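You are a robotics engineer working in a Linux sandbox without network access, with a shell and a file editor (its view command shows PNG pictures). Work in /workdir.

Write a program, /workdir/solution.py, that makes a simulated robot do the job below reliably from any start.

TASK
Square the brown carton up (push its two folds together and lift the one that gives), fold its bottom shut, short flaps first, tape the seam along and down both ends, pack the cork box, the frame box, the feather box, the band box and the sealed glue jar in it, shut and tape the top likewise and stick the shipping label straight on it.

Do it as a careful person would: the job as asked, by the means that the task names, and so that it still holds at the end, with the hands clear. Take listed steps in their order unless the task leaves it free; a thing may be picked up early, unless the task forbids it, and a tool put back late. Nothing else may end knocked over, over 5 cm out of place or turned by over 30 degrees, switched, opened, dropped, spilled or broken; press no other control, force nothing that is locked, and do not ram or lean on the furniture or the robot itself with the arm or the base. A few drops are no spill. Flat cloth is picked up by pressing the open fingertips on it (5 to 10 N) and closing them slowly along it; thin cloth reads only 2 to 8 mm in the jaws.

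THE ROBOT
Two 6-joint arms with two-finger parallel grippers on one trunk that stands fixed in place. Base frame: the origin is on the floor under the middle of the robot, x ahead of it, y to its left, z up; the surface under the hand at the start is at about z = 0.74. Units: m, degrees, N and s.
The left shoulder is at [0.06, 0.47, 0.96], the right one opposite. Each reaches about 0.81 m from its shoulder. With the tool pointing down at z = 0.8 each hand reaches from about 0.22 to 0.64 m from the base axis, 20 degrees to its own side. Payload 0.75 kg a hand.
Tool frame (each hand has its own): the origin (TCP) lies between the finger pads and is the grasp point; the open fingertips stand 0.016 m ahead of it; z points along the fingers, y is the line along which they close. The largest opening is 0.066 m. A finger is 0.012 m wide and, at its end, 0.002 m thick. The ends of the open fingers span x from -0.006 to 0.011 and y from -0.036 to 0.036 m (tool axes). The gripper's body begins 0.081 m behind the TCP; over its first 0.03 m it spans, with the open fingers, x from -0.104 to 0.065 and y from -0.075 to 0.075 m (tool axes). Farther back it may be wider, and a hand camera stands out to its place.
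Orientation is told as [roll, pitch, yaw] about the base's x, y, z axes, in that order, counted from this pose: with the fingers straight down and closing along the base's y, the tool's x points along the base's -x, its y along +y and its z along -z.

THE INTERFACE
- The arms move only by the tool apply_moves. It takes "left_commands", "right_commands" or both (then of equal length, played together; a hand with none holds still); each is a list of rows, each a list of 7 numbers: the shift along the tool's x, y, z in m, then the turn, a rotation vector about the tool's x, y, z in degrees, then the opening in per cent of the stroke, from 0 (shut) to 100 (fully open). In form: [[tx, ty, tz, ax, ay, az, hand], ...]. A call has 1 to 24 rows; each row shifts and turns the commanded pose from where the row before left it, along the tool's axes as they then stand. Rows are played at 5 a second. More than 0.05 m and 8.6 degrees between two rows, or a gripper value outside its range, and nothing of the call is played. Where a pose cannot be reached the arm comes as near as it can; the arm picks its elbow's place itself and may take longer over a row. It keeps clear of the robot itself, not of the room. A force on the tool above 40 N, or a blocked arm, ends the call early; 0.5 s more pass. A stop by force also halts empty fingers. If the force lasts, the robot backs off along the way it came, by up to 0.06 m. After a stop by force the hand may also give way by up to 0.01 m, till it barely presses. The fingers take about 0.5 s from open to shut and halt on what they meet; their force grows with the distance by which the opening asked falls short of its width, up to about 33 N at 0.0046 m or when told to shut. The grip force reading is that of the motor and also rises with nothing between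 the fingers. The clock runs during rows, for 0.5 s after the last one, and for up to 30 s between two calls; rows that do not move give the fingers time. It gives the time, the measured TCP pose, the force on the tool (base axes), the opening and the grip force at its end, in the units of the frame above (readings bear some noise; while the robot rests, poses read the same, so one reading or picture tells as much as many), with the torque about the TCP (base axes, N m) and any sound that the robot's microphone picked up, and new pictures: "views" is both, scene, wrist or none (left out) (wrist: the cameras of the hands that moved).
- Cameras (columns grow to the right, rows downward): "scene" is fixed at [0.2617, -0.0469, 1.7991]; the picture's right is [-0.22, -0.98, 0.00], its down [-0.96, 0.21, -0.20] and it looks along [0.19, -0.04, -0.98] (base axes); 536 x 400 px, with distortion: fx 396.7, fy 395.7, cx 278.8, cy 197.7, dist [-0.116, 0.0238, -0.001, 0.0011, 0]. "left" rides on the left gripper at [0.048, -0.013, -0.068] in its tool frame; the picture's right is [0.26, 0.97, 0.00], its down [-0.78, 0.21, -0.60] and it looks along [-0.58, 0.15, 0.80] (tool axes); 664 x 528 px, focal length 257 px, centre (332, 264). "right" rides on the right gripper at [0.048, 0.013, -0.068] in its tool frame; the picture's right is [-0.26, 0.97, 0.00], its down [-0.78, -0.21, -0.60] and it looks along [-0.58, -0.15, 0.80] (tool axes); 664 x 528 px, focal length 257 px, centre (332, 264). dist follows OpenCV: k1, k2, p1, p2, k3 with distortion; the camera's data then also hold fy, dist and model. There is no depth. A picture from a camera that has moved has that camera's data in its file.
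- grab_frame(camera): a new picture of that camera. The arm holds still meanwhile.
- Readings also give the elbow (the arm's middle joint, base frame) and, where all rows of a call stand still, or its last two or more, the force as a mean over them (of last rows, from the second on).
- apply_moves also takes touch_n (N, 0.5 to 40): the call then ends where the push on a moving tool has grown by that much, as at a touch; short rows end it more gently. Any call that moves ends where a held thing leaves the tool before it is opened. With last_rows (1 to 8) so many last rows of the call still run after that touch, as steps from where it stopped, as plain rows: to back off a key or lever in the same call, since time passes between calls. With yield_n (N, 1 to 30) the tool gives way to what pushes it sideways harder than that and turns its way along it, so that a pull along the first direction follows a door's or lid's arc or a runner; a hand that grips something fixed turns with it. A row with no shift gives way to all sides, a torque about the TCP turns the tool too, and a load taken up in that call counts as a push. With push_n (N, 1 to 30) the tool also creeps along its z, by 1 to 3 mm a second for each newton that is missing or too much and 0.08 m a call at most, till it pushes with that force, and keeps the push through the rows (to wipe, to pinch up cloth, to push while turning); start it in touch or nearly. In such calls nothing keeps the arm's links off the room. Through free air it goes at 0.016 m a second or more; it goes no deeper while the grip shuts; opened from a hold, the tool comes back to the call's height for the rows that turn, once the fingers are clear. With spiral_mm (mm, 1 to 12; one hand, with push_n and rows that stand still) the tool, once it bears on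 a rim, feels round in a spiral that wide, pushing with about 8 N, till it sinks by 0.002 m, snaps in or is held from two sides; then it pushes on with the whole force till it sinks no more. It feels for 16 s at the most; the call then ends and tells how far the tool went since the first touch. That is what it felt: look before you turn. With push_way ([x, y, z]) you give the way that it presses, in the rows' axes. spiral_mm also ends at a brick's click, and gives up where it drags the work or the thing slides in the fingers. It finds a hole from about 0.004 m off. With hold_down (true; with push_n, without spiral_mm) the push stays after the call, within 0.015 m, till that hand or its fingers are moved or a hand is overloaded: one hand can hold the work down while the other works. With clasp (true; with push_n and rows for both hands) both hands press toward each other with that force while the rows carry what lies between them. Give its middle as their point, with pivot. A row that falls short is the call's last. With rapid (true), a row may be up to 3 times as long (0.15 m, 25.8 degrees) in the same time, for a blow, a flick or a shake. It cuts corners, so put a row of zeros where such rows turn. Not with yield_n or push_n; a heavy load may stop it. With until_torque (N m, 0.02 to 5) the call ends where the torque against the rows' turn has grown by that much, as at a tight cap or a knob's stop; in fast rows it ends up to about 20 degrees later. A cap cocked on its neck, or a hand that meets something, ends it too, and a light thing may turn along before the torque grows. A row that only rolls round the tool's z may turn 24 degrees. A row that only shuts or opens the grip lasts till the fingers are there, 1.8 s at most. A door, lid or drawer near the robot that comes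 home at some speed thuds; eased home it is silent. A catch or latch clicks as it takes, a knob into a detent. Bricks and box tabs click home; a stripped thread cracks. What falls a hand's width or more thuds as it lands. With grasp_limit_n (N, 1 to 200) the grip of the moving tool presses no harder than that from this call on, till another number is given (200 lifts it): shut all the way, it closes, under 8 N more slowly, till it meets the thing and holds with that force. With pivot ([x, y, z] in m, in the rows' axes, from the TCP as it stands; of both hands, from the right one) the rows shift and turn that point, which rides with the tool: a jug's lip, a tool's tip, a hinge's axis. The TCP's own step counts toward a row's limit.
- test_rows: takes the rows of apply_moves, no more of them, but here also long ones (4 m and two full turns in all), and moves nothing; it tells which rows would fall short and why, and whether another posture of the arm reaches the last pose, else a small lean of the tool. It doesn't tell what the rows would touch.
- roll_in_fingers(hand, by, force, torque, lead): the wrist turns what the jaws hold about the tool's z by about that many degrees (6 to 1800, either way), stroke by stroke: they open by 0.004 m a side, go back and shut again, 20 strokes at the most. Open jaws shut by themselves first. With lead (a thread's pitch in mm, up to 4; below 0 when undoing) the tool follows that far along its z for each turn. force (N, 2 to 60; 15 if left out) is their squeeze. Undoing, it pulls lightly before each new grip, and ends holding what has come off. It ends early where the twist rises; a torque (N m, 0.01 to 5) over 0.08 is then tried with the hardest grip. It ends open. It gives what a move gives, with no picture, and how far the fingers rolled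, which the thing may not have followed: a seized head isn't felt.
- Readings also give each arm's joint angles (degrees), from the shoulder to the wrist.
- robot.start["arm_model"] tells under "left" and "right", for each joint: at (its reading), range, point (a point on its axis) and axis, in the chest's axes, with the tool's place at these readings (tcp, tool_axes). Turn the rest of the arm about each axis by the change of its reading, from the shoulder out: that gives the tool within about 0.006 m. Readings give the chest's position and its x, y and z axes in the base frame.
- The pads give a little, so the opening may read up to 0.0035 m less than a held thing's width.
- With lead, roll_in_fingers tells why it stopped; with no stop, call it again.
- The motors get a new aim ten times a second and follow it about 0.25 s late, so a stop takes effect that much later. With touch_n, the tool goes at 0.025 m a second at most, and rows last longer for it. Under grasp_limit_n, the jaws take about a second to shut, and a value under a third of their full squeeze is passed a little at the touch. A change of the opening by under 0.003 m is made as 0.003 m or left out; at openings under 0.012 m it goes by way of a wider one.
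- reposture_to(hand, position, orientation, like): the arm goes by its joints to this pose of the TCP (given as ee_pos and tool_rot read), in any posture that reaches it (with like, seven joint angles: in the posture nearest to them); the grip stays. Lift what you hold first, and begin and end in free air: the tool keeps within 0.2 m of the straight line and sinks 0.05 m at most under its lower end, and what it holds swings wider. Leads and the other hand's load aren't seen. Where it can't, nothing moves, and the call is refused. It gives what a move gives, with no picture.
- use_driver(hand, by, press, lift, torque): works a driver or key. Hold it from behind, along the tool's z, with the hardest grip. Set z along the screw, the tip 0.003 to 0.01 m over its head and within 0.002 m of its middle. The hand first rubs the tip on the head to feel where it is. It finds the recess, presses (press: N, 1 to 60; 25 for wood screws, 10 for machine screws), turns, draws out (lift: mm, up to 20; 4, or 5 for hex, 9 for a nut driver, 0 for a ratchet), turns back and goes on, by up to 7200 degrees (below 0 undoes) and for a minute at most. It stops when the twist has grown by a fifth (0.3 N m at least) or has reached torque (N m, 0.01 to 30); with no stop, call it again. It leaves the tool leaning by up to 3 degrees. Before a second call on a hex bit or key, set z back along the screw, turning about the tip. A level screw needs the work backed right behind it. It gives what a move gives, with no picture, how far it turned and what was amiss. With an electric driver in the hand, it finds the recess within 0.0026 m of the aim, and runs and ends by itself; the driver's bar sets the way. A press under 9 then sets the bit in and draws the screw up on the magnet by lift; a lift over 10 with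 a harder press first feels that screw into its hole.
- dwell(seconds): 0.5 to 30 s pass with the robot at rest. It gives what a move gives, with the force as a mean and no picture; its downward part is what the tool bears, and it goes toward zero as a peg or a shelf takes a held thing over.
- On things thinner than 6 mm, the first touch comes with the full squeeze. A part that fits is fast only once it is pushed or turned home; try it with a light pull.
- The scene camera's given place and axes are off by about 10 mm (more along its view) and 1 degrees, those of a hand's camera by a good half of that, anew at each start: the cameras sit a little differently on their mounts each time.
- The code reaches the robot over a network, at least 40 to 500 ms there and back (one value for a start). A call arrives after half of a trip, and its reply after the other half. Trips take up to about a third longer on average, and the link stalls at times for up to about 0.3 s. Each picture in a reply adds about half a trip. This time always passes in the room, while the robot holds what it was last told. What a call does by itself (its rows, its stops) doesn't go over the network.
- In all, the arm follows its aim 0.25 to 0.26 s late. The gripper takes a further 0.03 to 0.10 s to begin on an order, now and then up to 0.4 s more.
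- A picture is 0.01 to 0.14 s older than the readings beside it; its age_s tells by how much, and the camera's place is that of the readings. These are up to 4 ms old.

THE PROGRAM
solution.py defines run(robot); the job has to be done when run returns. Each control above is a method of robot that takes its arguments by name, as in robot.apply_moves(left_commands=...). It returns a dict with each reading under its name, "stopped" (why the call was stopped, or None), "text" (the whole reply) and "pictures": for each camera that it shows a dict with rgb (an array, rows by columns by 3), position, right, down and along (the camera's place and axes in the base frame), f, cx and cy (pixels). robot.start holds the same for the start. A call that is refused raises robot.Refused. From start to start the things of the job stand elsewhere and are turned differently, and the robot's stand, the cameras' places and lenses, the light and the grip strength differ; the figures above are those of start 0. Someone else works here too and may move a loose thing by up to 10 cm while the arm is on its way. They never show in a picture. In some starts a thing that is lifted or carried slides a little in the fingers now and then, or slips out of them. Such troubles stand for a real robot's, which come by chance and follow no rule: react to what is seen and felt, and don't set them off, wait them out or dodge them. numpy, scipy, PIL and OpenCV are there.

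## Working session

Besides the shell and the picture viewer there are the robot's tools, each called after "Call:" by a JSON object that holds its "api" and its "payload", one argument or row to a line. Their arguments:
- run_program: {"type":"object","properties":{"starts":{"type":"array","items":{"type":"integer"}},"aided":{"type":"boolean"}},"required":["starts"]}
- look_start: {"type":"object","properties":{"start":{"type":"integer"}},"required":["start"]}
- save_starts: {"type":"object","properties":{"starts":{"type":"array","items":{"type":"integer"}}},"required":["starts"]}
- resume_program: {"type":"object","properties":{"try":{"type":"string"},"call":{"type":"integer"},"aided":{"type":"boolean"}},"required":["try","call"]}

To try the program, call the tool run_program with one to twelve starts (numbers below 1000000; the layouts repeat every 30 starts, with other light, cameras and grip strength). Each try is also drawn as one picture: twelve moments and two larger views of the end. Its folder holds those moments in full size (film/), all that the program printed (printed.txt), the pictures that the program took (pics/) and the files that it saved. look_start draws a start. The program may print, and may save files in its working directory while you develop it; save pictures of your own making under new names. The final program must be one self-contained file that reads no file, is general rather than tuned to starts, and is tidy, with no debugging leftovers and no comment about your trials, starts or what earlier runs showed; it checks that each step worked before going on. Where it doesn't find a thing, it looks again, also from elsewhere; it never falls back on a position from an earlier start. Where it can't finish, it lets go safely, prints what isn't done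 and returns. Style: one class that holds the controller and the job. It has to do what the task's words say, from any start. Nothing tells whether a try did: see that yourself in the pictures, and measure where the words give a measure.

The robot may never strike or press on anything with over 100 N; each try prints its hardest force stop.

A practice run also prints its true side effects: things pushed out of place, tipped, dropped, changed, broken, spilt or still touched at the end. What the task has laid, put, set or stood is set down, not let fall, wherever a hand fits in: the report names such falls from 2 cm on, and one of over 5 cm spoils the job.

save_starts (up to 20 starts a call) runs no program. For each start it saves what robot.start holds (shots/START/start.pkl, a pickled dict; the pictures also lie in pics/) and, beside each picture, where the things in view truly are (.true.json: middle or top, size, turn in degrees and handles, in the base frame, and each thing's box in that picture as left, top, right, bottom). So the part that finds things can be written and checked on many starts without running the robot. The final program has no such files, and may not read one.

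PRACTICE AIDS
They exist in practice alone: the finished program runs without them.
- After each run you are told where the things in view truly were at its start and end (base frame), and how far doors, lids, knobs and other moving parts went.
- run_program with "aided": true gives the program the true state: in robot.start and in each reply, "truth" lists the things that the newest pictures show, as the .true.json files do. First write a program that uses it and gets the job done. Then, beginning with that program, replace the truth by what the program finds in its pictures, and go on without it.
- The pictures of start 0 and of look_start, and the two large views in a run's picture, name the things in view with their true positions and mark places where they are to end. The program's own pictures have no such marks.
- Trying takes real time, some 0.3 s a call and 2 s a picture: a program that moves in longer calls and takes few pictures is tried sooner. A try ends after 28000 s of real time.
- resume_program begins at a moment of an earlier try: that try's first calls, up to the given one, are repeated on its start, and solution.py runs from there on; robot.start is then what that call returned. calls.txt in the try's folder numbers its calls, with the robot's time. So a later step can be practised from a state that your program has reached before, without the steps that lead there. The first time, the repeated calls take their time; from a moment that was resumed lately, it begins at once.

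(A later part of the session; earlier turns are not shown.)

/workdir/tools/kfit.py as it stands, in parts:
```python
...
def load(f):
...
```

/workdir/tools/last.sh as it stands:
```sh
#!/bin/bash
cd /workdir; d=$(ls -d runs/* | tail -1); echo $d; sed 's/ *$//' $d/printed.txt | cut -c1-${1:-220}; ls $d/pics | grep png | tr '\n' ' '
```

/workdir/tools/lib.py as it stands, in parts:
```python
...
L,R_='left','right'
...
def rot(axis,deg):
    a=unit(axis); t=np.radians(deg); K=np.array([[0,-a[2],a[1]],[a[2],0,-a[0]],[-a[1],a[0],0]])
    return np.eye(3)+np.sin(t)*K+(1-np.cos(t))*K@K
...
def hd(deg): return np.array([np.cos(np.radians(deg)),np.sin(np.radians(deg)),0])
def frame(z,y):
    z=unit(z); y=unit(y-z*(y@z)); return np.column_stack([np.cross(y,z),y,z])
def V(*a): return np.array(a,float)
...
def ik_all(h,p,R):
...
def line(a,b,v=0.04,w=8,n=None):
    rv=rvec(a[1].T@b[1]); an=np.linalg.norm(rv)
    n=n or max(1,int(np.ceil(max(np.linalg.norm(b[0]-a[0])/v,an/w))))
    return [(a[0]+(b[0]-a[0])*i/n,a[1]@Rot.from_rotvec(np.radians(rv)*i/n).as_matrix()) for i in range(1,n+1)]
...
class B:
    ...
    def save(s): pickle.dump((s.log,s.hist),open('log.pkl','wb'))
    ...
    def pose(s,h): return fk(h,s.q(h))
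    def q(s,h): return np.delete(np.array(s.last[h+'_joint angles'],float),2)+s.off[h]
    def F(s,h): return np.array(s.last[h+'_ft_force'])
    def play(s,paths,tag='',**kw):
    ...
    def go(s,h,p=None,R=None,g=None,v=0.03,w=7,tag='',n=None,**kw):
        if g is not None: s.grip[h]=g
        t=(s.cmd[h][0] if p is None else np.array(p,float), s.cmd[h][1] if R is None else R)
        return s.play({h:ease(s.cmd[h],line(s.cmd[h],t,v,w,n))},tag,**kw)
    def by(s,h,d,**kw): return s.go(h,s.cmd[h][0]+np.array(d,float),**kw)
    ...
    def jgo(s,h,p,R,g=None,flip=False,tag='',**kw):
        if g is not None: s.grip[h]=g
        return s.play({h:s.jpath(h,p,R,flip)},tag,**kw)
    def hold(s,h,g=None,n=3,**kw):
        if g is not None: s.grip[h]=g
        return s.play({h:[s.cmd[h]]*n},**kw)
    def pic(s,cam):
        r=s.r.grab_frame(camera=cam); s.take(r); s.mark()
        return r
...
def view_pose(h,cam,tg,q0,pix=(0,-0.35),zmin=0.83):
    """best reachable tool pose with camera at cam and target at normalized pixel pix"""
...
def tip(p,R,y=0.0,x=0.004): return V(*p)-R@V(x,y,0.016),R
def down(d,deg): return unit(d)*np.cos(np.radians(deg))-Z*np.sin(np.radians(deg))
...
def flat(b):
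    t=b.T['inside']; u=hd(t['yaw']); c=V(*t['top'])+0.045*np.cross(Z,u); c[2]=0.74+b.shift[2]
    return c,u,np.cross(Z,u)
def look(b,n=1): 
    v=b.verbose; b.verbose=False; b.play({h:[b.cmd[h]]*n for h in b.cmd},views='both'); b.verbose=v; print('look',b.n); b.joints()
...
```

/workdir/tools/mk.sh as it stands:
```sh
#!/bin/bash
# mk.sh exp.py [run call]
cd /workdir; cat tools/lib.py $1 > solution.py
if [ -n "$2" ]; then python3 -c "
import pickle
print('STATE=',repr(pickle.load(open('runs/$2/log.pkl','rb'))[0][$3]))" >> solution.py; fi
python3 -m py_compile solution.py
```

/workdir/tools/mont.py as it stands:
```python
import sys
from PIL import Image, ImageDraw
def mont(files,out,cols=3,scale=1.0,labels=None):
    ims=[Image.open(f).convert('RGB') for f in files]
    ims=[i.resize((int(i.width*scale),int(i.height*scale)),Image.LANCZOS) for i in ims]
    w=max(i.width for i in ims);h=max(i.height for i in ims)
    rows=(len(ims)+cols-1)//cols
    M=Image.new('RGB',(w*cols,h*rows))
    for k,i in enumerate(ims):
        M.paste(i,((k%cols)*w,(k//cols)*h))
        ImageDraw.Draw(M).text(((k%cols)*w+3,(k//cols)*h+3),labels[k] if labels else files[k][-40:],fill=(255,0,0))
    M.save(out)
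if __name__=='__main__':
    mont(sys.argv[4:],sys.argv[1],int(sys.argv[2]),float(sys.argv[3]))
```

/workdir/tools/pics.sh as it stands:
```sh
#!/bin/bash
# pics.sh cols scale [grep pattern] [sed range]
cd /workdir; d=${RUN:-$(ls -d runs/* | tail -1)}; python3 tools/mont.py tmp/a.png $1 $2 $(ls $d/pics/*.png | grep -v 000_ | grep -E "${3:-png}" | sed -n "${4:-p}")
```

View /workdir/start0/pics/000_scene.png

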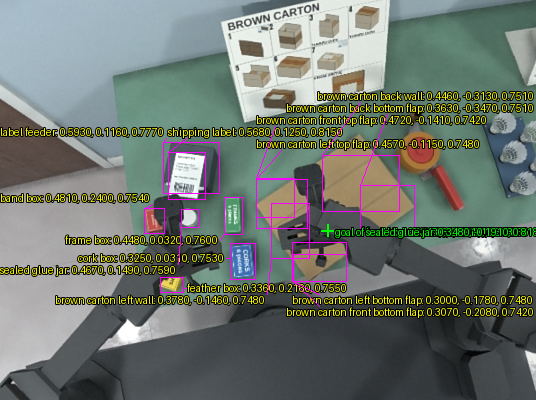

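```bash
cd /workdir && for r in 011 012 013 014; do echo == $r; sed 's/ *$//' runs/${r}_start0/printed.txt | cut -c1-200 | head -50; done; ls runs/007_start0/pics pics | head -80
```

```text
== 011
#1  r p 421,-240,806 e -1,2,-0 r -0.3,0.0,0.3 F 0,1,3 g 65.9 q 33,29,101,-0,51,11
#2  r p 424,-240,771 e 3,2,15 r 0.3,-0.8,-0.3 F -9,-4,28 g 65.9 q 32,33,101,-0,45,11
   J bbf=0 btf=0 bw=178 fbf=0 ftf=0 lbf=0 ltf=0 lw=2 [('brown carton', [0.393, -0.173, 0.742], -68.0, 0), ('inside', [0.351, -0.189, 0.818], -68.0, None)]
#3  r p 406,-231,773 e 12,4,17 r 1.0,-2.7,1.4 F 10,2,9 g 65.9 q 35,30,106,-1,41,34
   J bbf=0 btf=0 bw=178 fbf=0 ftf=0 lbf=0 ltf=0 lw=2 [('brown carton', [0.376, -0.161, 0.742], -75.0, 0), ('inside', [0.333, -0.172, 0.818], -75.0, None)]
#4  r p 394,-235,837 e 0,0,1 r -0.2,-0.4,0.4 F -2,-1,-5 g 65.9 q 35,22,105,-0,53,35
   J bbf=0 btf=0 bw=178 fbf=0 ftf=0 lbf=0 ltf=0 lw=2 [('brown carton', [0.373, -0.161, 0.742], -75.0, 0), ('inside', [0.33, -0.172, 0.818], -75.0, None)]
#5  l p 341,-43,836 e -1,1,-0 r 0.5,-0.2,-0.3 F -1,2,2 g 65.9 q 59,40,77,10,40,-23
#6  l p 342,-50,762 e -1,-1,1 r 0.3,-0.6,-0.4 F -4,7,2 g 65.9 q 59,48,77,12,31,-25
#7  l p 344,-53,761 e -0,-0,1 r 0.4,-0.5,-0.3 F -5,10,2 g 65.9 q 59,49,75,12,32,-24
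#8  r p 443,-407,863 e -2,4,-1 r 0.4,0.4,0.6 F -7,1,1 g 65.9 q -8,27,102,38,75,-42
#9  r p 445,-393,794 e 2,10,18 r 1.3,-1.5,1.2 F -13,3,29 g 62.8 q -7,35,104,42,65,-50
look 10
   J btf=0 bw=178 lbf=0 ltf=0 lw=2 rbf=-0 rtf=-0 rw=2 [('brown carton', [0.373, -0.161, 0.742], -75.0, 0), ('inside', [0.33, -0.172, 0.818], -75.0, None)]
#11  r p 447,-392,790 e 6,4,14 r 0.7,-2.0,0.5 F 6,-4,12 g 64.7 q -6,35,104,43,64,-50
   J btf=0 bw=178 lbf=0 ltf=0 lw=2 rbf=-0 rtf=-0 rw=2 [('brown carton', [0.373, -0.161, 0.742], -75.0, 0), ('inside', [0.33, -0.173, 0.819], -75.0, None)]
#12  r p 447,-391,790 e 8,-4,14 r 0.3,-2.0,-0.2 F 6,-7,13 g 65.1 q -6,35,104,43,63,-50
   J btf=0 bw=178 lbf=0 ltf=0 lw=2 rbf=-0 rtf=-0 rw=2 [('brown carton', [0.373, -0.161, 0.742], -75.0, 0), ('inside', [0.33, -0.173, 0.819], -75.0, None)]
#13  r p 447,-391,790 e 11,-11,14 r -0.3,-2.4,-0.9 F 8,-14,12 g 65.9 q -6,35,105,43,62,-49
   J btf=0 bw=178 lbf=0 ltf=0 lw=2 rbf=-0 rtf=-0 rw=2 [('brown carton', [0.373, -0.161, 0.742], -75.0, 0), ('inside', [0.33, -0.173, 0.819], -75.0, None)]
#14  r p 448,-390,790 e 13,-18,14 r -0.7,-3.0,-1.3 F 9,-17,11 g 65.9 q -6,34,105,43,61,-49
   J btf=0 bw=178 lbf=0 ltf=0 lw=2 rbf=-0 rtf=-0 rw=2 [('brown carton', [0.373, -0.161, 0.742], -75.0, 0), ('inside', [0.33, -0.173, 0.819], -75.0, None)]
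#15  r p 448,-387,790 e 16,-23,14 r -1.1,-3.5,-1.4 F 11,-23,12 g 65.9 q -5,34,106,43,60,-49
   J btf=0 bw=178 lbf=0 ltf=0 lw=2 rbf=-0 rtf=-0 rw=2 [('brown carton', [0.372, -0.159, 0.742], -75.0, 0), ('inside', [0.329, -0.171, 0.818], -75.0, None)]
#16  r p 433,-366,792 e 1,0,5 r 0.2,-0.6,0.6 F 3,-0,-2 g 65.9 q -3,34,107,44,62,-48
   J bbf=0 btf=0 bw=178 lbf=0 lw=2 rbf=-0 rtf=-0 rw=2 [('brown carton', [0.373, -0.16, 0.742], -75.0, 0), ('inside', [0.33, -0.172, 0.818], -75.0, None)]
#17  r p 430,-362,796 e -2,2,-1 r 0.4,0.5,0.3 F 6,-0,-5 g 65.9 q -2,33,107,44,63,-46
   J bbf=0 btf=0 bw=178 lbf=0 lw=2 rbf=-0 rtf=-0 rw=2 [('brown carton', [0.373, -0.16, 0.742], -75.0, 0), ('inside', [0.33, -0.172, 0.818], -75.0, None)]
#18  r p 428,-357,817 e -3,2,-1 r 0.4,0.5,0.4 F 6,-1,-4 g 65.9 q -2,30,108,43,65,-44
   J bbf=0 btf=0 bw=178 lbf=0 lw=2 rbf=-0 rtf=-0 rw=2 [('brown carton', [0.373, -0.16, 0.742], -75.0, 0), ('inside', [0.33, -0.172, 0.818], -75.0, None)]
#19  r p 426,-348,838 e -3,2,-1 r 0.4,0.4,0.5 F 6,0,-3 g 65.9 q -0,27,108,43,66,-41
   J btf=0 bw=178 lbf=0 ltf=0 lw=2 rbf=-0 rtf=-0 rw=2 [('brown carton', [0.373, -0.16, 0.742], -75.0, 0), ('inside', [0.33, -0.172, 0.818], -75.0, None)]
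#20  r p 421,-329,864 e -2,1,-0 r 0.3,0.5,0.7 F 7,-0,-3 g 65.9 q 2,23,108,43,68,-37
   J btf=0 bw=178 fbf=0 lbf=0 ltf=0 lw=2 rtf=-0 rw=2 [('brown carton', [0.373, -0.16, 0.742], -75.0, 0), ('inside', [0.33, -0.172, 0.818], -75.0, None)]
#21  r p 414,-305,885 e -2,1,1 r 0.4,0.7,0.2 F 7,1,-3 g 65.9 q 6,20,109,44,68,-32
   J btf=0 bw=178 fbf=0 ftf=0 lbf=0 ltf=0 lw=2 rw=2 [('brown carton', [0.373, -0.16, 0.742], -75.0, 0), ('inside', [0.33, -0.172, 0.818], -75.0, None)]
#22  r p 407,-278,898 e -2,-1,1 r 0.2,0.2,0.1 F 6,0,-1 g 65.9 q 10,17,109,45,66,-29
   J btf=0 bw=178 fbf=0 ftf=0 lbf=0 ltf=0 lw=2 rw=2 [('brown carton', [0.373, -0.16, 0.742], -75.0, 0), ('inside', [0.33, -0.172, 0.818], -75.0, None)]
#23  r p 398,-246,901 e -3,-1,-0 r -0.1,0.6,0.2 F 4,0,-2 g 65.9 q 15,17,109,46,64,-25
   J bbf=0 bw=178 fbf=0 ftf=0 lbf=0 ltf=0 lw=2 rw=2 [('brown carton', [0.373, -0.16, 0.742], -75.0, 0), ('inside', [0.33, -0.172, 0.818], -75.0, None)]
look 24
   J bbf=0 btf=0 bw=178 fbf=0 ftf=0 lbf=0 ltf=0 lw=2 [('brown carton', [0.373, -0.16, 0.742], -75.0, 0), ('inside', [0.33, -0.172, 0.818], -75.0, None)]
#25  r p 399,-245,901 e -1,0,2 r 0.3,-0.0,0.3 F 0,0,3 g 65.9 q 15,17,109,46,63,-25
   J bbf=0 btf=0 bw=178 fbf=0 ftf=0 lbf=0 ltf=0 lw=2 [('brown carton', [0.373, -0.16, 0.742], -75.0, 0), ('inside', [0.33, -0.172, 0.818], -75.0, None)]
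#26  r p 418,-314,877 e -1,1,1 r 0.1,0.5,0.5 F -6,-0,1 g 65.9 q 5,21,108,43,67,-34
   J bbf=0 btf=0 bw=178 fbf=0 ftf=0 lbf=0 ltf=0 lw=2 [('brown carton', [0.373, -0.16, 0.742], -75.0, 0), ('inside', [0.33, -0.172, 0.818], -75.0, None)]
#27  r p 391,-215,897 e -1,-1,2 r -0.2,0.2,0.4 F 0,-1,-4 g 65.9 q 20,18,109,47,60,-22
   J bbf=0 btf=0 bw=178 fbf=0 ftf=0 lbf=0 ltf=0 lw=2 [('brown carton', [0.373, -0.16, 0.742], -75.0, 0), ('inside', [0.33, -0.172, 0.818], -75.0, None)]
#28  r p 410,-286,892 e -2,1,1 r 0.1,0.1,0.5 F -7,-0,-0 g 65.9 q 9,18,109,44,66,-30
   J bbf=0 btf=0 bw=178 fbf=0 ftf=0 lbf=0 ltf=0 lw=2 [('brown carton', [0.373, -0.16, 0.742], -75.0, 0), ('inside', [0.33, -0.172, 0.818], -75.0, None)]
== 012
#3  r p 423,-246,801 e -3,-2,-7 r -1.0,0.9,0.3 F 2,2,4 g 65.9 q 32,30,100,-1,52,10
#4  r p 425,-247,771 e -1,-2,7 r -0.5,-0.1,1.2 F -8,-5,31 g 65.5 q 32,33,101,-1,46,9
   J bw=178 lw=2 insid 355,-193,820 y-68 t
#5  r p 413,-237,772 e 9,-2,8 r 0.1,-2.0,1.3 F 10,1,10 g 65.9 q 34,31,104,-1,43,34
   J bw=178 lw=2 insid 355,-175,820 y-75 t
#6  r p 401,-238,835 e -3,-3,-9 r -1.2,0.6,0.4 F 0,-2,-5 g 65.9 q 35,23,103,-1,55,35
   J bw=178 lw=2 insid 353,-174,820 y-75 t
#7  l p 362,-43,828 e -3,3,-10 r 1.0,0.2,-0.4 F -6,8,2 g 65.9 q 57,43,73,11,42,-25
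#8  l p 363,-48,760 e -3,3,-3 r 0.8,0.4,0.2 F -9,16,13 g 65.5 q 57,51,72,13,35,-27
#9  l p 366,-50,760 e -2,4,-3 r 1.0,0.5,0.4 F -10,18,13 g 65.5 q 57,51,71,12,36,-26
#10  r p 463,-411,858 e -4,1,-8 r -0.4,1.1,0.5 F -7,2,1 g 65.9 q -8,30,96,37,77,-40
#11  r p 470,-401,807 e 4,3,29 r 0.5,-1.0,-0.5 F -1,1,5 g 65.1 q -7,36,97,40,69,-45
return s.play({h:ease(s.cmd[h],line(s.cmd[h],t,v,w,n))},tag,**kw)
           ~~~~~~^^^^^^^^^^^^^^^^^^^^^^^^^^^^^^^^^^^^^^^^^^^^^^^^^^^^
  File "solution.py", line 119, in play
    if s.last['stopped']: raise RuntimeError('STOP '+s.last['stopped'])
                          ^^^^^^^^^^^^^^^^^^^^^^^^^^^^^^^^^^^^^^^^^^^^^
RuntimeError: STOP stopped in row 8 (right hand): the force on the tool passed its limit at 40 N (the readings are from after the stop); the commanded pose is now the measured one


== 013
#1  l p 350,-65,839 e 0,1,1 r 0.2,-0.4,-0.2 F -5,9,1 g 65.9 q 61,43,70,4,42,-10
#2  l p 351,-71,764 e -0,-1,2 r 0.4,-0.2,-0.2 F -5,9,3 g 65.9 q 61,52,69,5,35,-11
#3  l p 351,-73,763 e -1,-0,0 r 0.3,-0.3,-0.2 F -6,10,3 g 65.9 q 61,52,68,5,35,-11
#4  r p 491,-421,846 e -2,2,-2 r 0.5,0.3,0.2 F 0,0,3 g 65.9 q 4,26,96,6,60,-111
#5  r p 492,-421,761 e -2,2,-0 r 0.6,0.0,0.2 F -1,-1,5 g 65.9 q 4,36,98,7,48,-113
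look 6
   J bw=178 lw=2 insid 353,-194,820 y-68 t
#7  r p 492,-418,761 e 1,-3,-0 r 0.4,-0.2,-0.8 F 11,-3,-4 g 65.9 q 5,36,98,7,47,-111
   J bw=178 lw=2 insid 353,-194,821 y-68 t
#8  r p 491,-418,763 e 4,-11,2 r 0.0,-0.6,-1.4 F 14,-9,-5 g 65.9 q 5,35,99,7,47,-110
   J bw=178 lw=2 insid 353,-193,821 y-68 t
#9  r p 491,-417,763 e 8,-19,2 r -0.4,-1.0,-1.4 F 13,-15,-4 g 65.9 q 5,35,99,6,46,-110
   J bw=178 lw=2 insid 352,-193,821 y-68 t
#10  r p 492,-416,775 e 7,-17,3 r -0.9,-1.1,-1.2 F 7,-13,-3 g 65.9 q 3,34,98,11,50,-115
   J bw=178 lw=2 insid 351,-190,824 y-68 t
#11  r p 490,-415,795 e 6,-17,2 r -1.2,-0.9,-1.4 F 4,-12,-2 g 65.9 q -1,34,95,20,59,-123
   J bw=178 lw=2 insid 349,-185,831 y-68 t
#12  r p 487,-413,824 e 7,-24,1 r -1.8,-1.4,-1.5 F 2,-17,4 g 65.9 q -6,36,90,31,72,-131
   J bw=178 lw=2 insid 345,-178,839 y-68 t
#13  r p 483,-407,850 e 10,-35,1 r -2.0,-2.1,-2.3 F 7,-26,8 g 65.9 q -8,36,89,38,80,-133
   J bw=178 lw=2 insid 342,-169,846 y-68 t
#14  r p 478,-400,877 e 15,-54,6 r -1.2,-3.3,-4.6 F 16,-32,7 g 65.9 q -8,31,92,40,79,-132
   J bw=178 lw=2 insid 339,-161,852 y-69 t
#15  r p 477,-399,885 e 26,-82,1 r -1.2,-3.7,-5.9 F -6,0,-2 g 65.9 q -8,29,93,40,79,-131
ERR RuntimeError('STOP stopped in row 3 (right hand): the arm was blocked (hand on something outside); the commanded pose is now the measured one') [158, 207, 128, 119]

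== 014
5 F -18 10 z 4.5 7.6 d 362.8 ang 2.0 0.82
look 6
   J bw=178 lw=2 insid 355,-195,820 y-67 t
7 F -30 18 z 6.1 9.1 d 359.5 ang 2.0 0.82
ERR RuntimeError('STOP stopped in row 3 (left hand): the force on the tool passed its limit at 40 N (the readings are from after the stop); the commanded pose is now the measured one') [158, 210, 205,

pics:

runs/007_start0/pics:
000_left.json
000_left.png
000_right.json
000_right.png
000_scene.json
000_scene.png
004_left.json
004_left.png
004_right.json
004_right.png
005_left.json
005_left.png
005_right.json
005_right.png
006_left.json
006_left.png
006_right.json
006_right.png
008_left.json
008_left.png
008_right.json
008_right.png
014_left.json
014_left.png
017_left.json
017_left.png
019_left.json
019_left.png
022_left.json
022_left.png
024_left.json
024_left.png
027_left.json
027_left.png
031_left.json
031_left.png
033_left.json
033_left.png
036_left.json
036_left.png
044_right.json
044_right.png
049_right.json
049_right.png
```

```bash
cd /workdir && cat > exp/e8.py <<'E'
def main(b):
    b.verbose=False
    first=True
    for zl,zr in ((0.002,0.0085),(0.002,0.005),(0.002,0.010)):
        c,u,n=flat(b)
        fl=c-0.105*u; fr=c+0.256*u
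        Rl=frame(down(u,55),Z); Rr=frame(down(-u,70),Z)
        if first:
            for h,p,R in ((L,fl,Rl),(R_,fr,Rr)):
                print(ik_all(h,p+0.02*Z,R)[0],ik_all(h,p+0.02*Z,R@rot(Z,180))[0])
        b.jgo(L,*tip(fl-0.01*u+0.04*Z,Rl,y=0.002),g=0); b.go(L,*tip(fl-0.008*u+zl*Z,Rl,y=0.002),v=0.01)
        b.jgo(R_,*tip(fr+0.01*u+0.05*Z,Rr,y=0.002),g=0); b.go(R_,*tip(fr+0.008*u+zr*Z,Rr,y=0.002),v=0.01)
        def step(dl,du,dz=0):
            b.play({L:line(b.cmd[L],(b.cmd[L][0]+dl*u,Rl),n=3),R_:line(b.cmd[R_],(b.cmd[R_][0]-du*u+dz*Z,Rr),n=3)})
            tp=lambda h:(b.pose(h)[0]+b.pose(h)[1]@V(0.004,0.002,0.016))
            print(b.n,'F %.0f %.0f'%(b.F(L)@u,b.F(R_)@u),'z %.1f %.1f'%(tp(L)[2]*1e3-742,tp(R_)[2]*1e3-742),'d %.1f'%(np.linalg.norm(tp(R_)-tp(L))*1e3),'ang',b.T['left wall']['now'],b.T['inside']['top'][2])
        step(0.008,0.008)
        if first: look(b); first=False
        for i in range(2): step(0.007,0.013)
        step(0,0,0.004);step(0,0,0.004);step(0,0.003,0.01);step(0,0.003,0.01)
        if b.T['left wall']['now']>3:
            look(b); return
        step(0,0,-0.028);step(-0.022,-0.04)
        b.by(L,0.03*Z); b.by(R_,0.03*Z); print()
E
tools/mk.sh exp/e8.py
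```

```text
(no output)
```

Call:
{"api": "run_program", "payload": {
  "starts": [0],
  "aided": true
}}

```text
start 0: the program ran to its end; ended at 18 s after 8 calls; force stops 1, the hardest at 40 N; side effects: order carton is still touched; order carton right is still touched; picture: runs/015_start0/film.png
truly, at the start (base frame, m): brown carton middle [0.39, -0.174, 0.742], turned -68.0 degrees; cork box middle [0.325, 0.031, 0.753], turned 174.0 degrees; brown carton inside top [0.348, -0.191, 0.818], turned -68.0 degrees; frame box middle [0.448, 0.032, 0.76], turned 171.0 degrees; feather box middle [0.336, 0.216, 0.755], turned 150.0 degrees; band box middle [0.481, 0.24, 0.754], turned 179.0 degrees; sealed glue jar middle [0.467, 0.149, 0.759], turned -27.0 degrees; shipping label middle [0.568, 0.125, 0.815], turned -110.0 degrees; brown carton left bottom flap middle [0.3, -0.178, 0.748], turned to 0.0 degrees (shut 90.0, open 0.0); brown carton left wall middle [0.378, -0.146, 0.748], turned to 2.0 degrees (shut 90.0, open 0.0); brown carton front bottom flap middle [0.307, -0.208, 0.742], turned to 0.0 degrees (shut 90.0, open 0.0); brown carton left top flap middle [0.457, -0.115, 0.748], turned to 0.0 degrees (shut 90.0, open 0.0); brown carton front top flap middle [0.472, -0.141, 0.742], turned to 0.0 degrees (shut 90.0, open 0.0); brown carton back bottom flap middle [0.363, -0.347, 0.751], turned to 0.0 degrees (shut 90.0, open 0.0); brown carton back wall middle [0.446, -0.313, 0.751], turned to 178.0 degrees (shut 90.0, open 0.0); label feeder middle [0.593, 0.116, 0.777], turned -110.0 degrees
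truly, at the end (base frame, m): brown carton middle [0.392, -0.179, 0.742], turned -68.0 degrees; cork box middle [0.325, 0.031, 0.753], turned 174.0 degrees; brown carton inside top [0.35, -0.195, 0.819], turned -68.0 degrees; frame box middle [0.448, 0.032, 0.76], turned 171.0 degrees; feather box middle [0.336, 0.216, 0.755], turned 150.0 degrees; band box middle [0.481, 0.24, 0.754], turned 179.0 degrees; sealed glue jar middle [0.467, 0.149, 0.759], turned -27.0 degrees; shipping label middle [0.568, 0.125, 0.815], turned -110.0 degrees; brown carton right wall middle [0.458, -0.347, 0.746], turned to 2.0 degrees (shut 90.0, open 0.0); brown carton left wall middle [0.381, -0.151, 0.749], turned to 2.0 degrees (shut 90.0, open 0.0); red tape gun middle [0.478, -0.533, 0.769], turned 11.0 degrees; brown carton back wall middle [0.447, -0.318, 0.752], turned to 178.0 degrees (shut 90.0, open 0.0); brown carton left bottom flap middle [0.302, -0.182, 0.749], turned to 0.0 degrees (shut 90.0, open 0.0); brown carton left top flap middle [0.46, -0.12, 0.749], turned to 0.0 degrees (shut 90.0, open 0.0); brown carton right bottom flap middle [0.379, -0.378, 0.746], turned to -0.0 degrees (shut 90.0, open 0.0); brown carton back top flap middle [0.53, -0.286, 0.752], turned to 0.0 degrees (shut 90.0, open 0.0)
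truly, parts that move: brown carton left bottom flap turns from 90 (shut) to 0 (open) degrees: 0 at the start, 0 to 0 on the way, 0 at the end; brown carton left wall turns from 90 (shut) to 0 (open) degrees: 2 at the start, 2 to 2 on the way, 2 at the end; brown carton front bottom flap turns from 90 (shut) to 0 (open) degrees: 0 at the start, 0 to 0 on the way, 0 at the end; brown carton left top flap turns from 90 (shut) to 0 (open) degrees: 0 at the start, 0 to 0 on the way, 0 at the end; brown carton front top flap turns from 90 (shut) to 0 (open) degrees: 0 at the start, 0 to 0 on the way, 0 at the end; brown carton back bottom flap turns from 90 (shut) to 0 (open) degrees: 0 at the start, 0 to 0 on the way, 0 at the end; brown carton back wall turns from 90 (shut) to 0 (open) degrees: 178 at the start, 178 to 178 on the way, 178 at the end; brown carton back top flap turns from 90 (shut) to 0 (open) degrees: 0 at the start, 0 to 0 on the way, 0 at the end
```

```bash
cd /workdir && tools/last.sh
```

```text
runs/015_start0
[  60.3649   50.5161   76.1649   13.5034   19.0484 -109.0555] [60.3649 50.5161 76.1649 13.5034 19.0484 70.9445]
[ -0.9462  39.3871  93.5644  22.0229  57.1331 -36.6342] [ -0.9462  39.3871  93.5644  22.0229  57.1331 143.3658]
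5 F -9 3 z 3.0 9.7 d 357.7 ang 2.0 0.82
look 6
   J bw=178 lw=2 rw=2 insid 353,-194,820 y-68 t
7 F -22 14 z 0.8 8.1 d 356.7 ang 2.0 0.821
ERR RuntimeError('STOP stopped in row 3 (left hand): the force on the tool passed its limit at 40 N (the readings are from after the stop); the commanded pose is now the measured one') [158, 213, 208, 119]

000_left.png 000_right.png 000_scene.png 008_left.png 008_right.png 008_scene.png 
```

```bash
cd /workdir && python3 -c "
import pickle
log,h=pickle.load(open('runs/015_start0/log.pkl','rb'))
for n,t,r,c in h: print(n,r['left_ft_force'],r['right_ft_force'],r['left_ee_pos'],r['right_ee_pos'])
"; tools/pics.sh 2 1 '008_(l|r)'
```

```text
1 [0.8, -0.9, 2.5] [1.1, 0.4, 0.3] [0.3411, -0.0581, 0.7914] [0.3259, -0.1389, 1.0225]
2 [-4.4, 7.0, 3.4] [0.2, 0.0, 0.1] [0.341, -0.0603, 0.753] [0.3259, -0.1389, 1.0225]
3 [-4.4, 7.5, 3.0] [1.8, 0.1, 2.3] [0.341, -0.0603, 0.7529] [0.4963, -0.4231, 0.7994]
4 [-4.3, 7.7, 3.8] [0.4, 1.8, 9.6] [0.341, -0.0603, 0.7529] [0.4972, -0.4163, 0.7648]
5 [-4.1, 7.6, 2.9] [6.3, -1.0, -2.1] [0.3439, -0.0668, 0.7523] [0.4936, -0.4144, 0.7617]
6 [-5.4, 8.5, 3.2] [7.6, -1.8, -2.3] [0.3439, -0.0668, 0.7521] [0.4936, -0.4144, 0.7617]
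7 [-10.0, 20.0, 8.4] [11.3, -10.5, -0.9] [0.3447, -0.0692, 0.7509] [0.4922, -0.4161, 0.7601]
8 [1.8, -1.9, -0.3] [-2.7, -1.2, 0.2] [0.3474, -0.0721, 0.7513] [0.4924, -0.4194, 0.7621]
```

View /workdir/tmp/a.png

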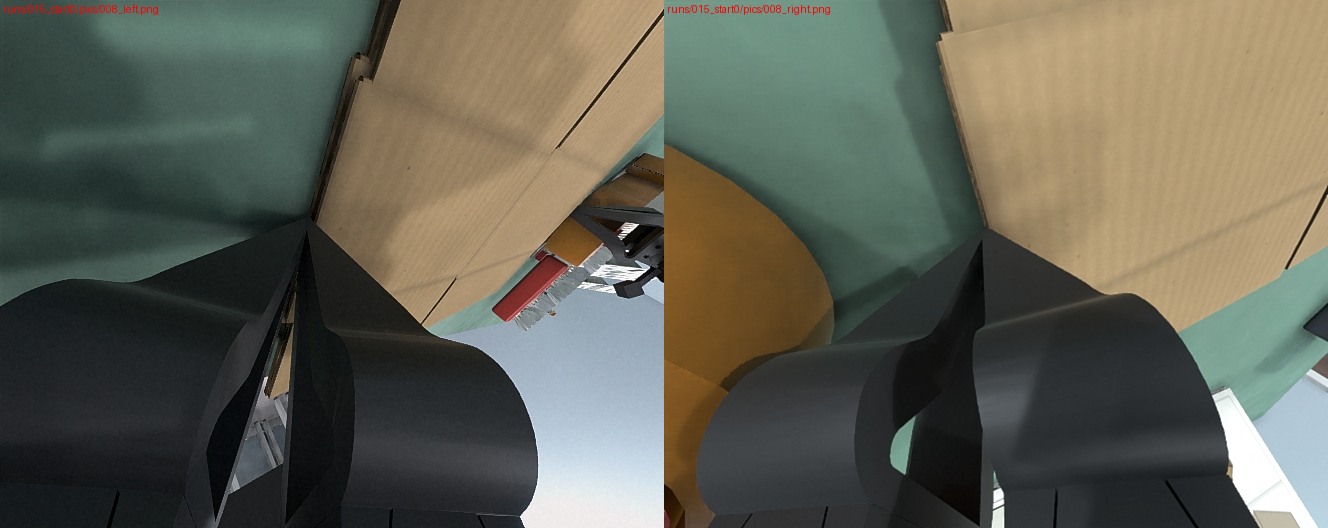

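```bash
cd /workdir && ls tmp; for r in 002 004 005 008 009 010; do echo $r $(ls runs/${r}_start0/pics | grep png | tr '\n' ' '); done; cat exp/e5.py exp/e4.py | head -70; cat tools/mont.py
```

```text
a.png
b.png
c1.png
c2.png
cal.pkl
f1.py
f2.py
f3.py
f4.py
f5.py
m1.png
m2.png
m3.png
r005.png
r007.png
r008.png
r009.png
r010.png
002 000_left.png 000_right.png 000_scene.png
004 000_left.png 000_right.png 000_scene.png 005_right.png 007_right.png 008_right.png 009_right.png 010_right.png 013_right.png 013_scene.png 014_right.png 015_right.png 016_right.png 018_right.png 022_left.png 023_left.png 024_left.png 026_left.png 026_scene.png
005 000_left.png 000_right.png 000_scene.png 002_left.png 002_scene.png 031_right.png 031_scene.png 043_left.png 043_right.png 043_scene.png
008 000_left.png 000_right.png 000_scene.png
009 000_left.png 000_right.png 000_scene.png 001_right.png 001_scene.png 011_right.png 011_scene.png 013_left.png 013_scene.png
010 000_left.png 000_right.png 000_scene.png
def main(b):
    c=V(0.476,-0.519,0); a=hd(13); n=hd(103)
    g=c-0.048*a-0.019*n+0.768*Z; R=rpy(0,0,13)
    b.jgo(R_,g+0.1*Z,R,g=70,views='both'); b.go(R_,g,v=0.015); b.hold(R_,0,4); b.joints()
    for dz in (0.01,0.01,0.02,0.04,0.08):
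        b.by(R_,dz*Z,v=0.01); b.joints(); print(b.T['red tape gun'],b.last['right_moment'])
    b.hold(R_,n=10,views='both'); b.joints(); print(b.last['text'][-300:])
    b.go(R_,[0.35,-0.25,0.95],rpy(0,0,60),v=0.02,w=4); b.joints()
    b.jgo(L,*view_pose(L,[0.5,0.1,1.02],[0.47,-0.12,0.92],b.q(L),zmin=0.86),views='both')
def run(robot):
    b=B(robot); b.verbose=False; data=[]
    for p,r in (([0.45,0.25,0.95],(0,0,0)),([0.45,0.12,0.86],(-40,-10,0)),([0.35,0.35,1.0],(-20,20,0))):
        q0={}
        for h,s in ((L,1),(R_,-1)):
            b.jgo(h,V(*p)*V(1,s,1),rpy(V(*r)*V(s,1,s))); q0[h]=ik(h,*b.cmd[h],b.q(h))
        seq=list(np.arange(0,4,.5))+list(np.arange(4,-1,-.5))+list(np.arange(-1,3,.5))+[3,3,3]+[-3,-3,3,3]
        prev=0
        for a in seq:
            n=int(np.ceil(abs(a-prev)/0.6)) or 1
            b.play({h:[fk(h,q0[h]+x*V(-1,-1,1,1,1,1)) for x in np.linspace(prev,a,n+1)[1:]] for h in q0}); prev=a
            data.append((a,{h:(ik(h,*b.pose(h),b.q(h))-ik(h,*b.cmd[h],b.q(h)),b.q(h),b.F(h),b.last[h+'_moment']) for h in q0}))
    pickle.dump(data,open('data.pkl','wb'))
import sys
from PIL import Image, ImageDraw
def mont(files,out,cols=3,scale=1.0,labels=None):
    ims=[Image.open(f).convert('RGB') for f in files]
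    ims=[i.resize((int(i.width*scale),int(i.height*scale)),Image.LANCZOS) for i in ims]
    w=max(i.width for i in ims);h=max(i.height for i in ims)
    rows=(len(ims)+cols-1)//cols
    M=Image.new('RGB',(w*cols,h*rows))
    for k,i in enumerate(ims):
        M.paste(i,((k%cols)*w,(k//cols)*h))
        ImageDraw.Draw(M).text(((k%cols)*w+3,(k//cols)*h+3),labels[k] if labels else files[k][-40:],fill=(255,0,0))
    M.save(out)
if __name__=='__main__':
    mont(sys.argv[4:],sys.argv[1],int(sys.argv[2]),float(sys.argv[3]))
```

```bash
cd /workdir && P=runs/004_start0/pics; python3 tools/mont.py tmp/a.png 3 0.8 $P/005_right.png $P/007_right.png $P/008_right.png $P/009_right.png $P/010_right.png runs/009_start0/pics/013_left.png
```

```text
(no output)
```

View /workdir/tmp/a.png

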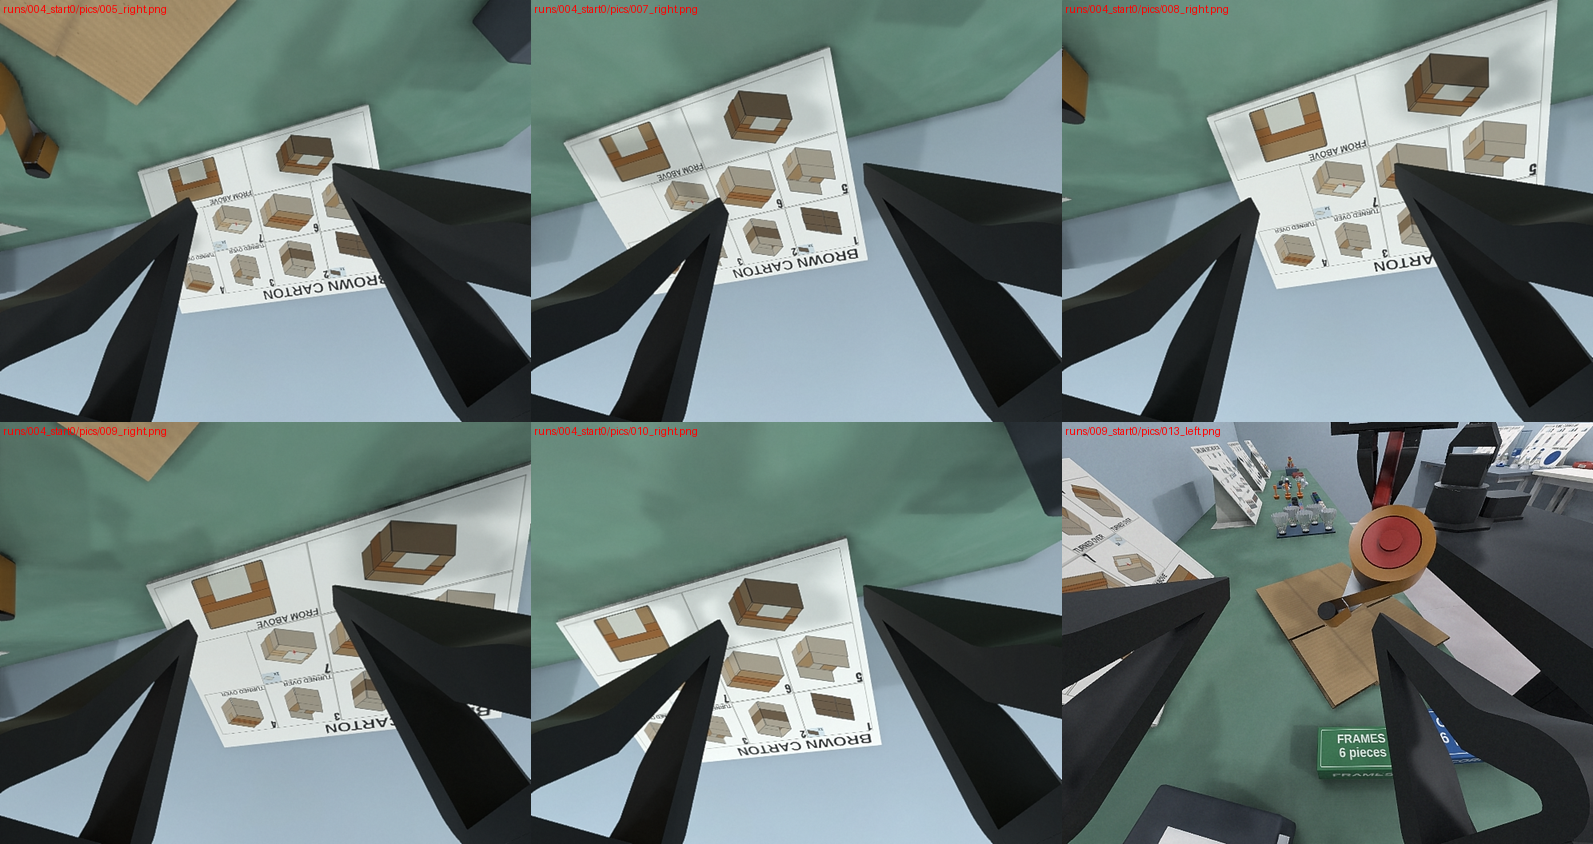

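```bash
cd /workdir && P=runs/004_start0/pics; python3 tools/mont.py tmp/a.png 2 1.2 $P/014_right.png $P/015_right.png $P/016_right.png $P/018_right.png
```

```text
(no output)
```

View /workdir/tmp/a.png

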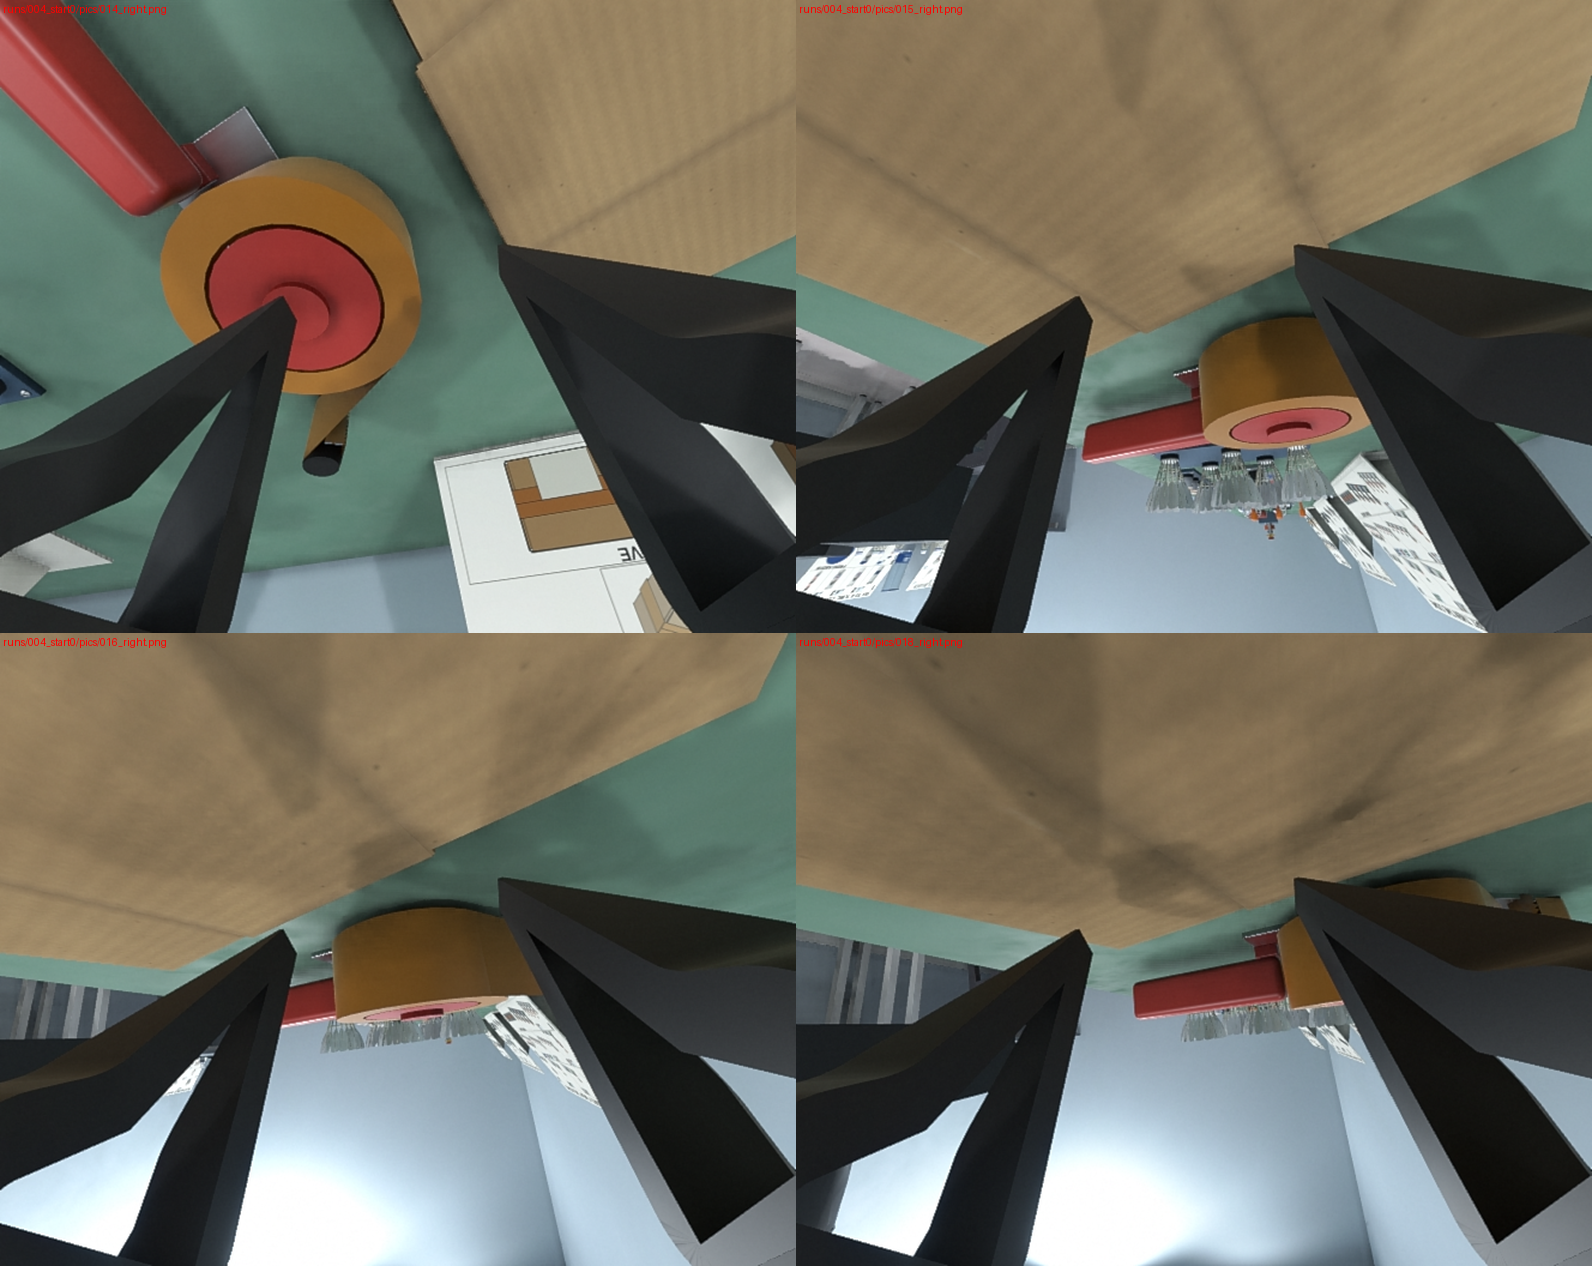

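```bash
cd /workdir && cat > exp/e9.py <<'E'
def main(b):
    b.verbose=False
    c=V(0.476,-0.519,0)+b.shift*V(1,1,0); a=hd(13); n=hd(103)
    G=lambda x,y,z:c+a*x*1e-3+n*y*1e-3+Z*(0.742+z*1e-3)
    out=[]
    for cam,tg,pix in ((G(125,-40,170),G(125,-40,25),(0,-0.45)),(G(110,-140,125),G(125,-40,25),(0,-0.45)),(G(150,70,130),G(130,-35,25),(0,-0.45)),(G(220,-30,150),G(130,-35,25),(0,-0.45)),(G(-20,-130,140),G(10,-30,20),(0,-0.45)),(G(0,-20,330),G(0,-20,20),(0,-0.45))):
        vp=view_pose(R_,cam,tg,b.q(R_),pix=pix,zmin=0.805)
        if vp is None: print('no view',cam); continue
        b.jgo(R_,vp[0]+0.07*Z,vp[1],flip=None); b.go(R_,*vp); b.hold(R_,n=2)
        r=b.pic(R_); p,R=b.pose(R_); out.append((r['pictures'][R_]['rgb'],p,R))
        b.by(R_,0.07*Z)
    print(b.T['red tape gun'])
    pickle.dump(out,open('data.pkl','wb'))
E
tools/mk.sh exp/e9.py
```

```text
(no output)
```

Call:
{"api": "run_program", "payload": {
  "starts": [0],
  "aided": true
}}

```text
start 0: the program ran to its end; ended at 48 s after 27 calls; force stops 0; side effects: none; picture: runs/016_start0/film.png
truly, at the start (base frame, m): brown carton middle [0.39, -0.174, 0.742], turned -68.0 degrees; cork box middle [0.325, 0.031, 0.753], turned 174.0 degrees; brown carton inside top [0.348, -0.191, 0.818], turned -68.0 degrees; frame box middle [0.448, 0.032, 0.76], turned 171.0 degrees; feather box middle [0.336, 0.216, 0.755], turned 150.0 degrees; band box middle [0.481, 0.24, 0.754], turned 179.0 degrees; sealed glue jar middle [0.467, 0.149, 0.759], turned -27.0 degrees; shipping label middle [0.568, 0.125, 0.815], turned -110.0 degrees; brown carton left bottom flap middle [0.3, -0.178, 0.748], turned to 0.0 degrees (shut 90.0, open 0.0); brown carton left wall middle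 [0.378, -0.146, 0.748], turned to 2.0 degrees (shut 90.0, open 0.0); brown carton front bottom flap middle [0.307, -0.208, 0.742], turned to 0.0 degrees (shut 90.0, open 0.0); brown carton left top flap middle [0.457, -0.115, 0.748], turned to 0.0 degrees (shut 90.0, open 0.0); brown carton front top flap middle [0.472, -0.141, 0.742], turned to 0.0 degrees (shut 90.0, open 0.0); brown carton back bottom flap middle [0.363, -0.347, 0.751], turned to 0.0 degrees (shut 90.0, open 0.0); brown carton back wall middle [0.446, -0.313, 0.751], turned to 178.0 degrees (shut 90.0, open 0.0); label feeder middle [0.593, 0.116, 0.777], turned -110.0 degrees
truly, at the end (base frame, m): brown carton middle [0.39, -0.174, 0.742], turned -68.0 degrees; cork box middle [0.325, 0.031, 0.753], turned 174.0 degrees; brown carton inside top [0.348, -0.191, 0.818], turned -68.0 degrees; frame box middle [0.448, 0.032, 0.76], turned 171.0 degrees; feather box middle [0.336, 0.216, 0.755], turned 150.0 degrees; band box middle [0.481, 0.24, 0.754], turned 179.0 degrees; sealed glue jar middle [0.467, 0.149, 0.759], turned -27.0 degrees; shipping label middle [0.568, 0.125, 0.815], turned -110.0 degrees; red tape gun middle [0.476, -0.519, 0.769], turned 13.0 degrees; label feeder middle [0.593, 0.116, 0.777], turned -110.0 degrees; brown carton right wall middle [0.457, -0.341, 0.744], turned to 2.0 degrees (shut 90.0, open 0.0); glued skirt middle [0.535, -0.758, 0.781], turned 90.0 degrees; brown carton left top flap middle [0.457, -0.115, 0.748], turned to 0.0 degrees (shut 90.0, open 0.0); brown carton right bottom flap middle [0.378, -0.373, 0.744], turned to -0.0 degrees (shut 90.0, open 0.0); brown carton left wall middle [0.378, -0.146, 0.748], turned to 2.0 degrees (shut 90.0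, open 0.0); glued skirt middle [0.445, -0.758, 0.781], turned 90.0 degrees
truly, parts that move: brown carton left bottom flap turns from 90 (shut) to 0 (open) degrees: 0 at the start, 0 to 0 on the way, 0 at the end; brown carton left wall turns from 90 (shut) to 0 (open) degrees: 2 at the start, 2 to 2 on the way, 2 at the end; brown carton front bottom flap turns from 90 (shut) to 0 (open) degrees: 0 at the start, 0 to 0 on the way, 0 at the end; brown carton left top flap turns from 90 (shut) to 0 (open) degrees: 0 at the start, 0 to 0 on the way, 0 at the end; brown carton front top flap turns from 90 (shut) to 0 (open) degrees: 0 at the start, 0 to 0 on the way, 0 at the end; brown carton back bottom flap turns from 90 (shut) to 0 (open) degrees: 0 at the start, 0 to 0 on the way, 0 at the end; brown carton back wall turns from 90 (shut) to 0 (open) degrees: 178 at the start, 178 to 178 on the way, 178 at the end; brown carton back top flap turns from 90 (shut) to 0 (open) degrees: 0 at the start, 0 to 0 on the way, 0 at the end
```

```bash
cd /workdir && tools/last.sh; cat > tools/crop.py <<'E'
import sys
from PIL import Image, ImageDraw
x0,y0,x1,y1=map(int,sys.argv[1].split(',')); cols=int(sys.argv[2]); sc=float(sys.argv[3]); fs=sys.argv[4:]
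w,h=int((x1-x0)*sc),int((y1-y0)*sc); M=Image.new('RGB',(w*cols,h*((len(fs)+cols-1)//cols)))
for k,f in enumerate(fs):
    M.paste(Image.open(f).convert('RGB').crop((x0,y0,x1,y1)).resize((w,h),Image.LANCZOS),(k%cols*w,k//cols*h)); ImageDraw.Draw(M).text((k%cols*w+3,k//cols*h+3),f.split('/')[-1],fill=(255,0,0))
M.save('/workdir/tmp/a.png')
E
python3 tools/crop.py 160,10,500,290 3 1.5 $(ls $(ls -d runs/* | tail -1)/pics/*.png | grep -v 000_)
```

```text
runs/016_start0
no view [ 0.7018 -0.5014  0.892 ]
{'name': 'red tape gun', 'centre': [0.4807, -0.5217, 0.771], 'size': [0.307, 0.125, 0.058], 'yaw': 13.0, 'tilt': 0, 'foot_top_z': [0.74, 0.798], 'handles': [[0.3937, -0.5597, 0.771]], 't': 47.8}

000_left.png 000_right.png 000_scene.png 005_right.png 012_right.png 020_right.png 027_right.png 033_right.png 
```

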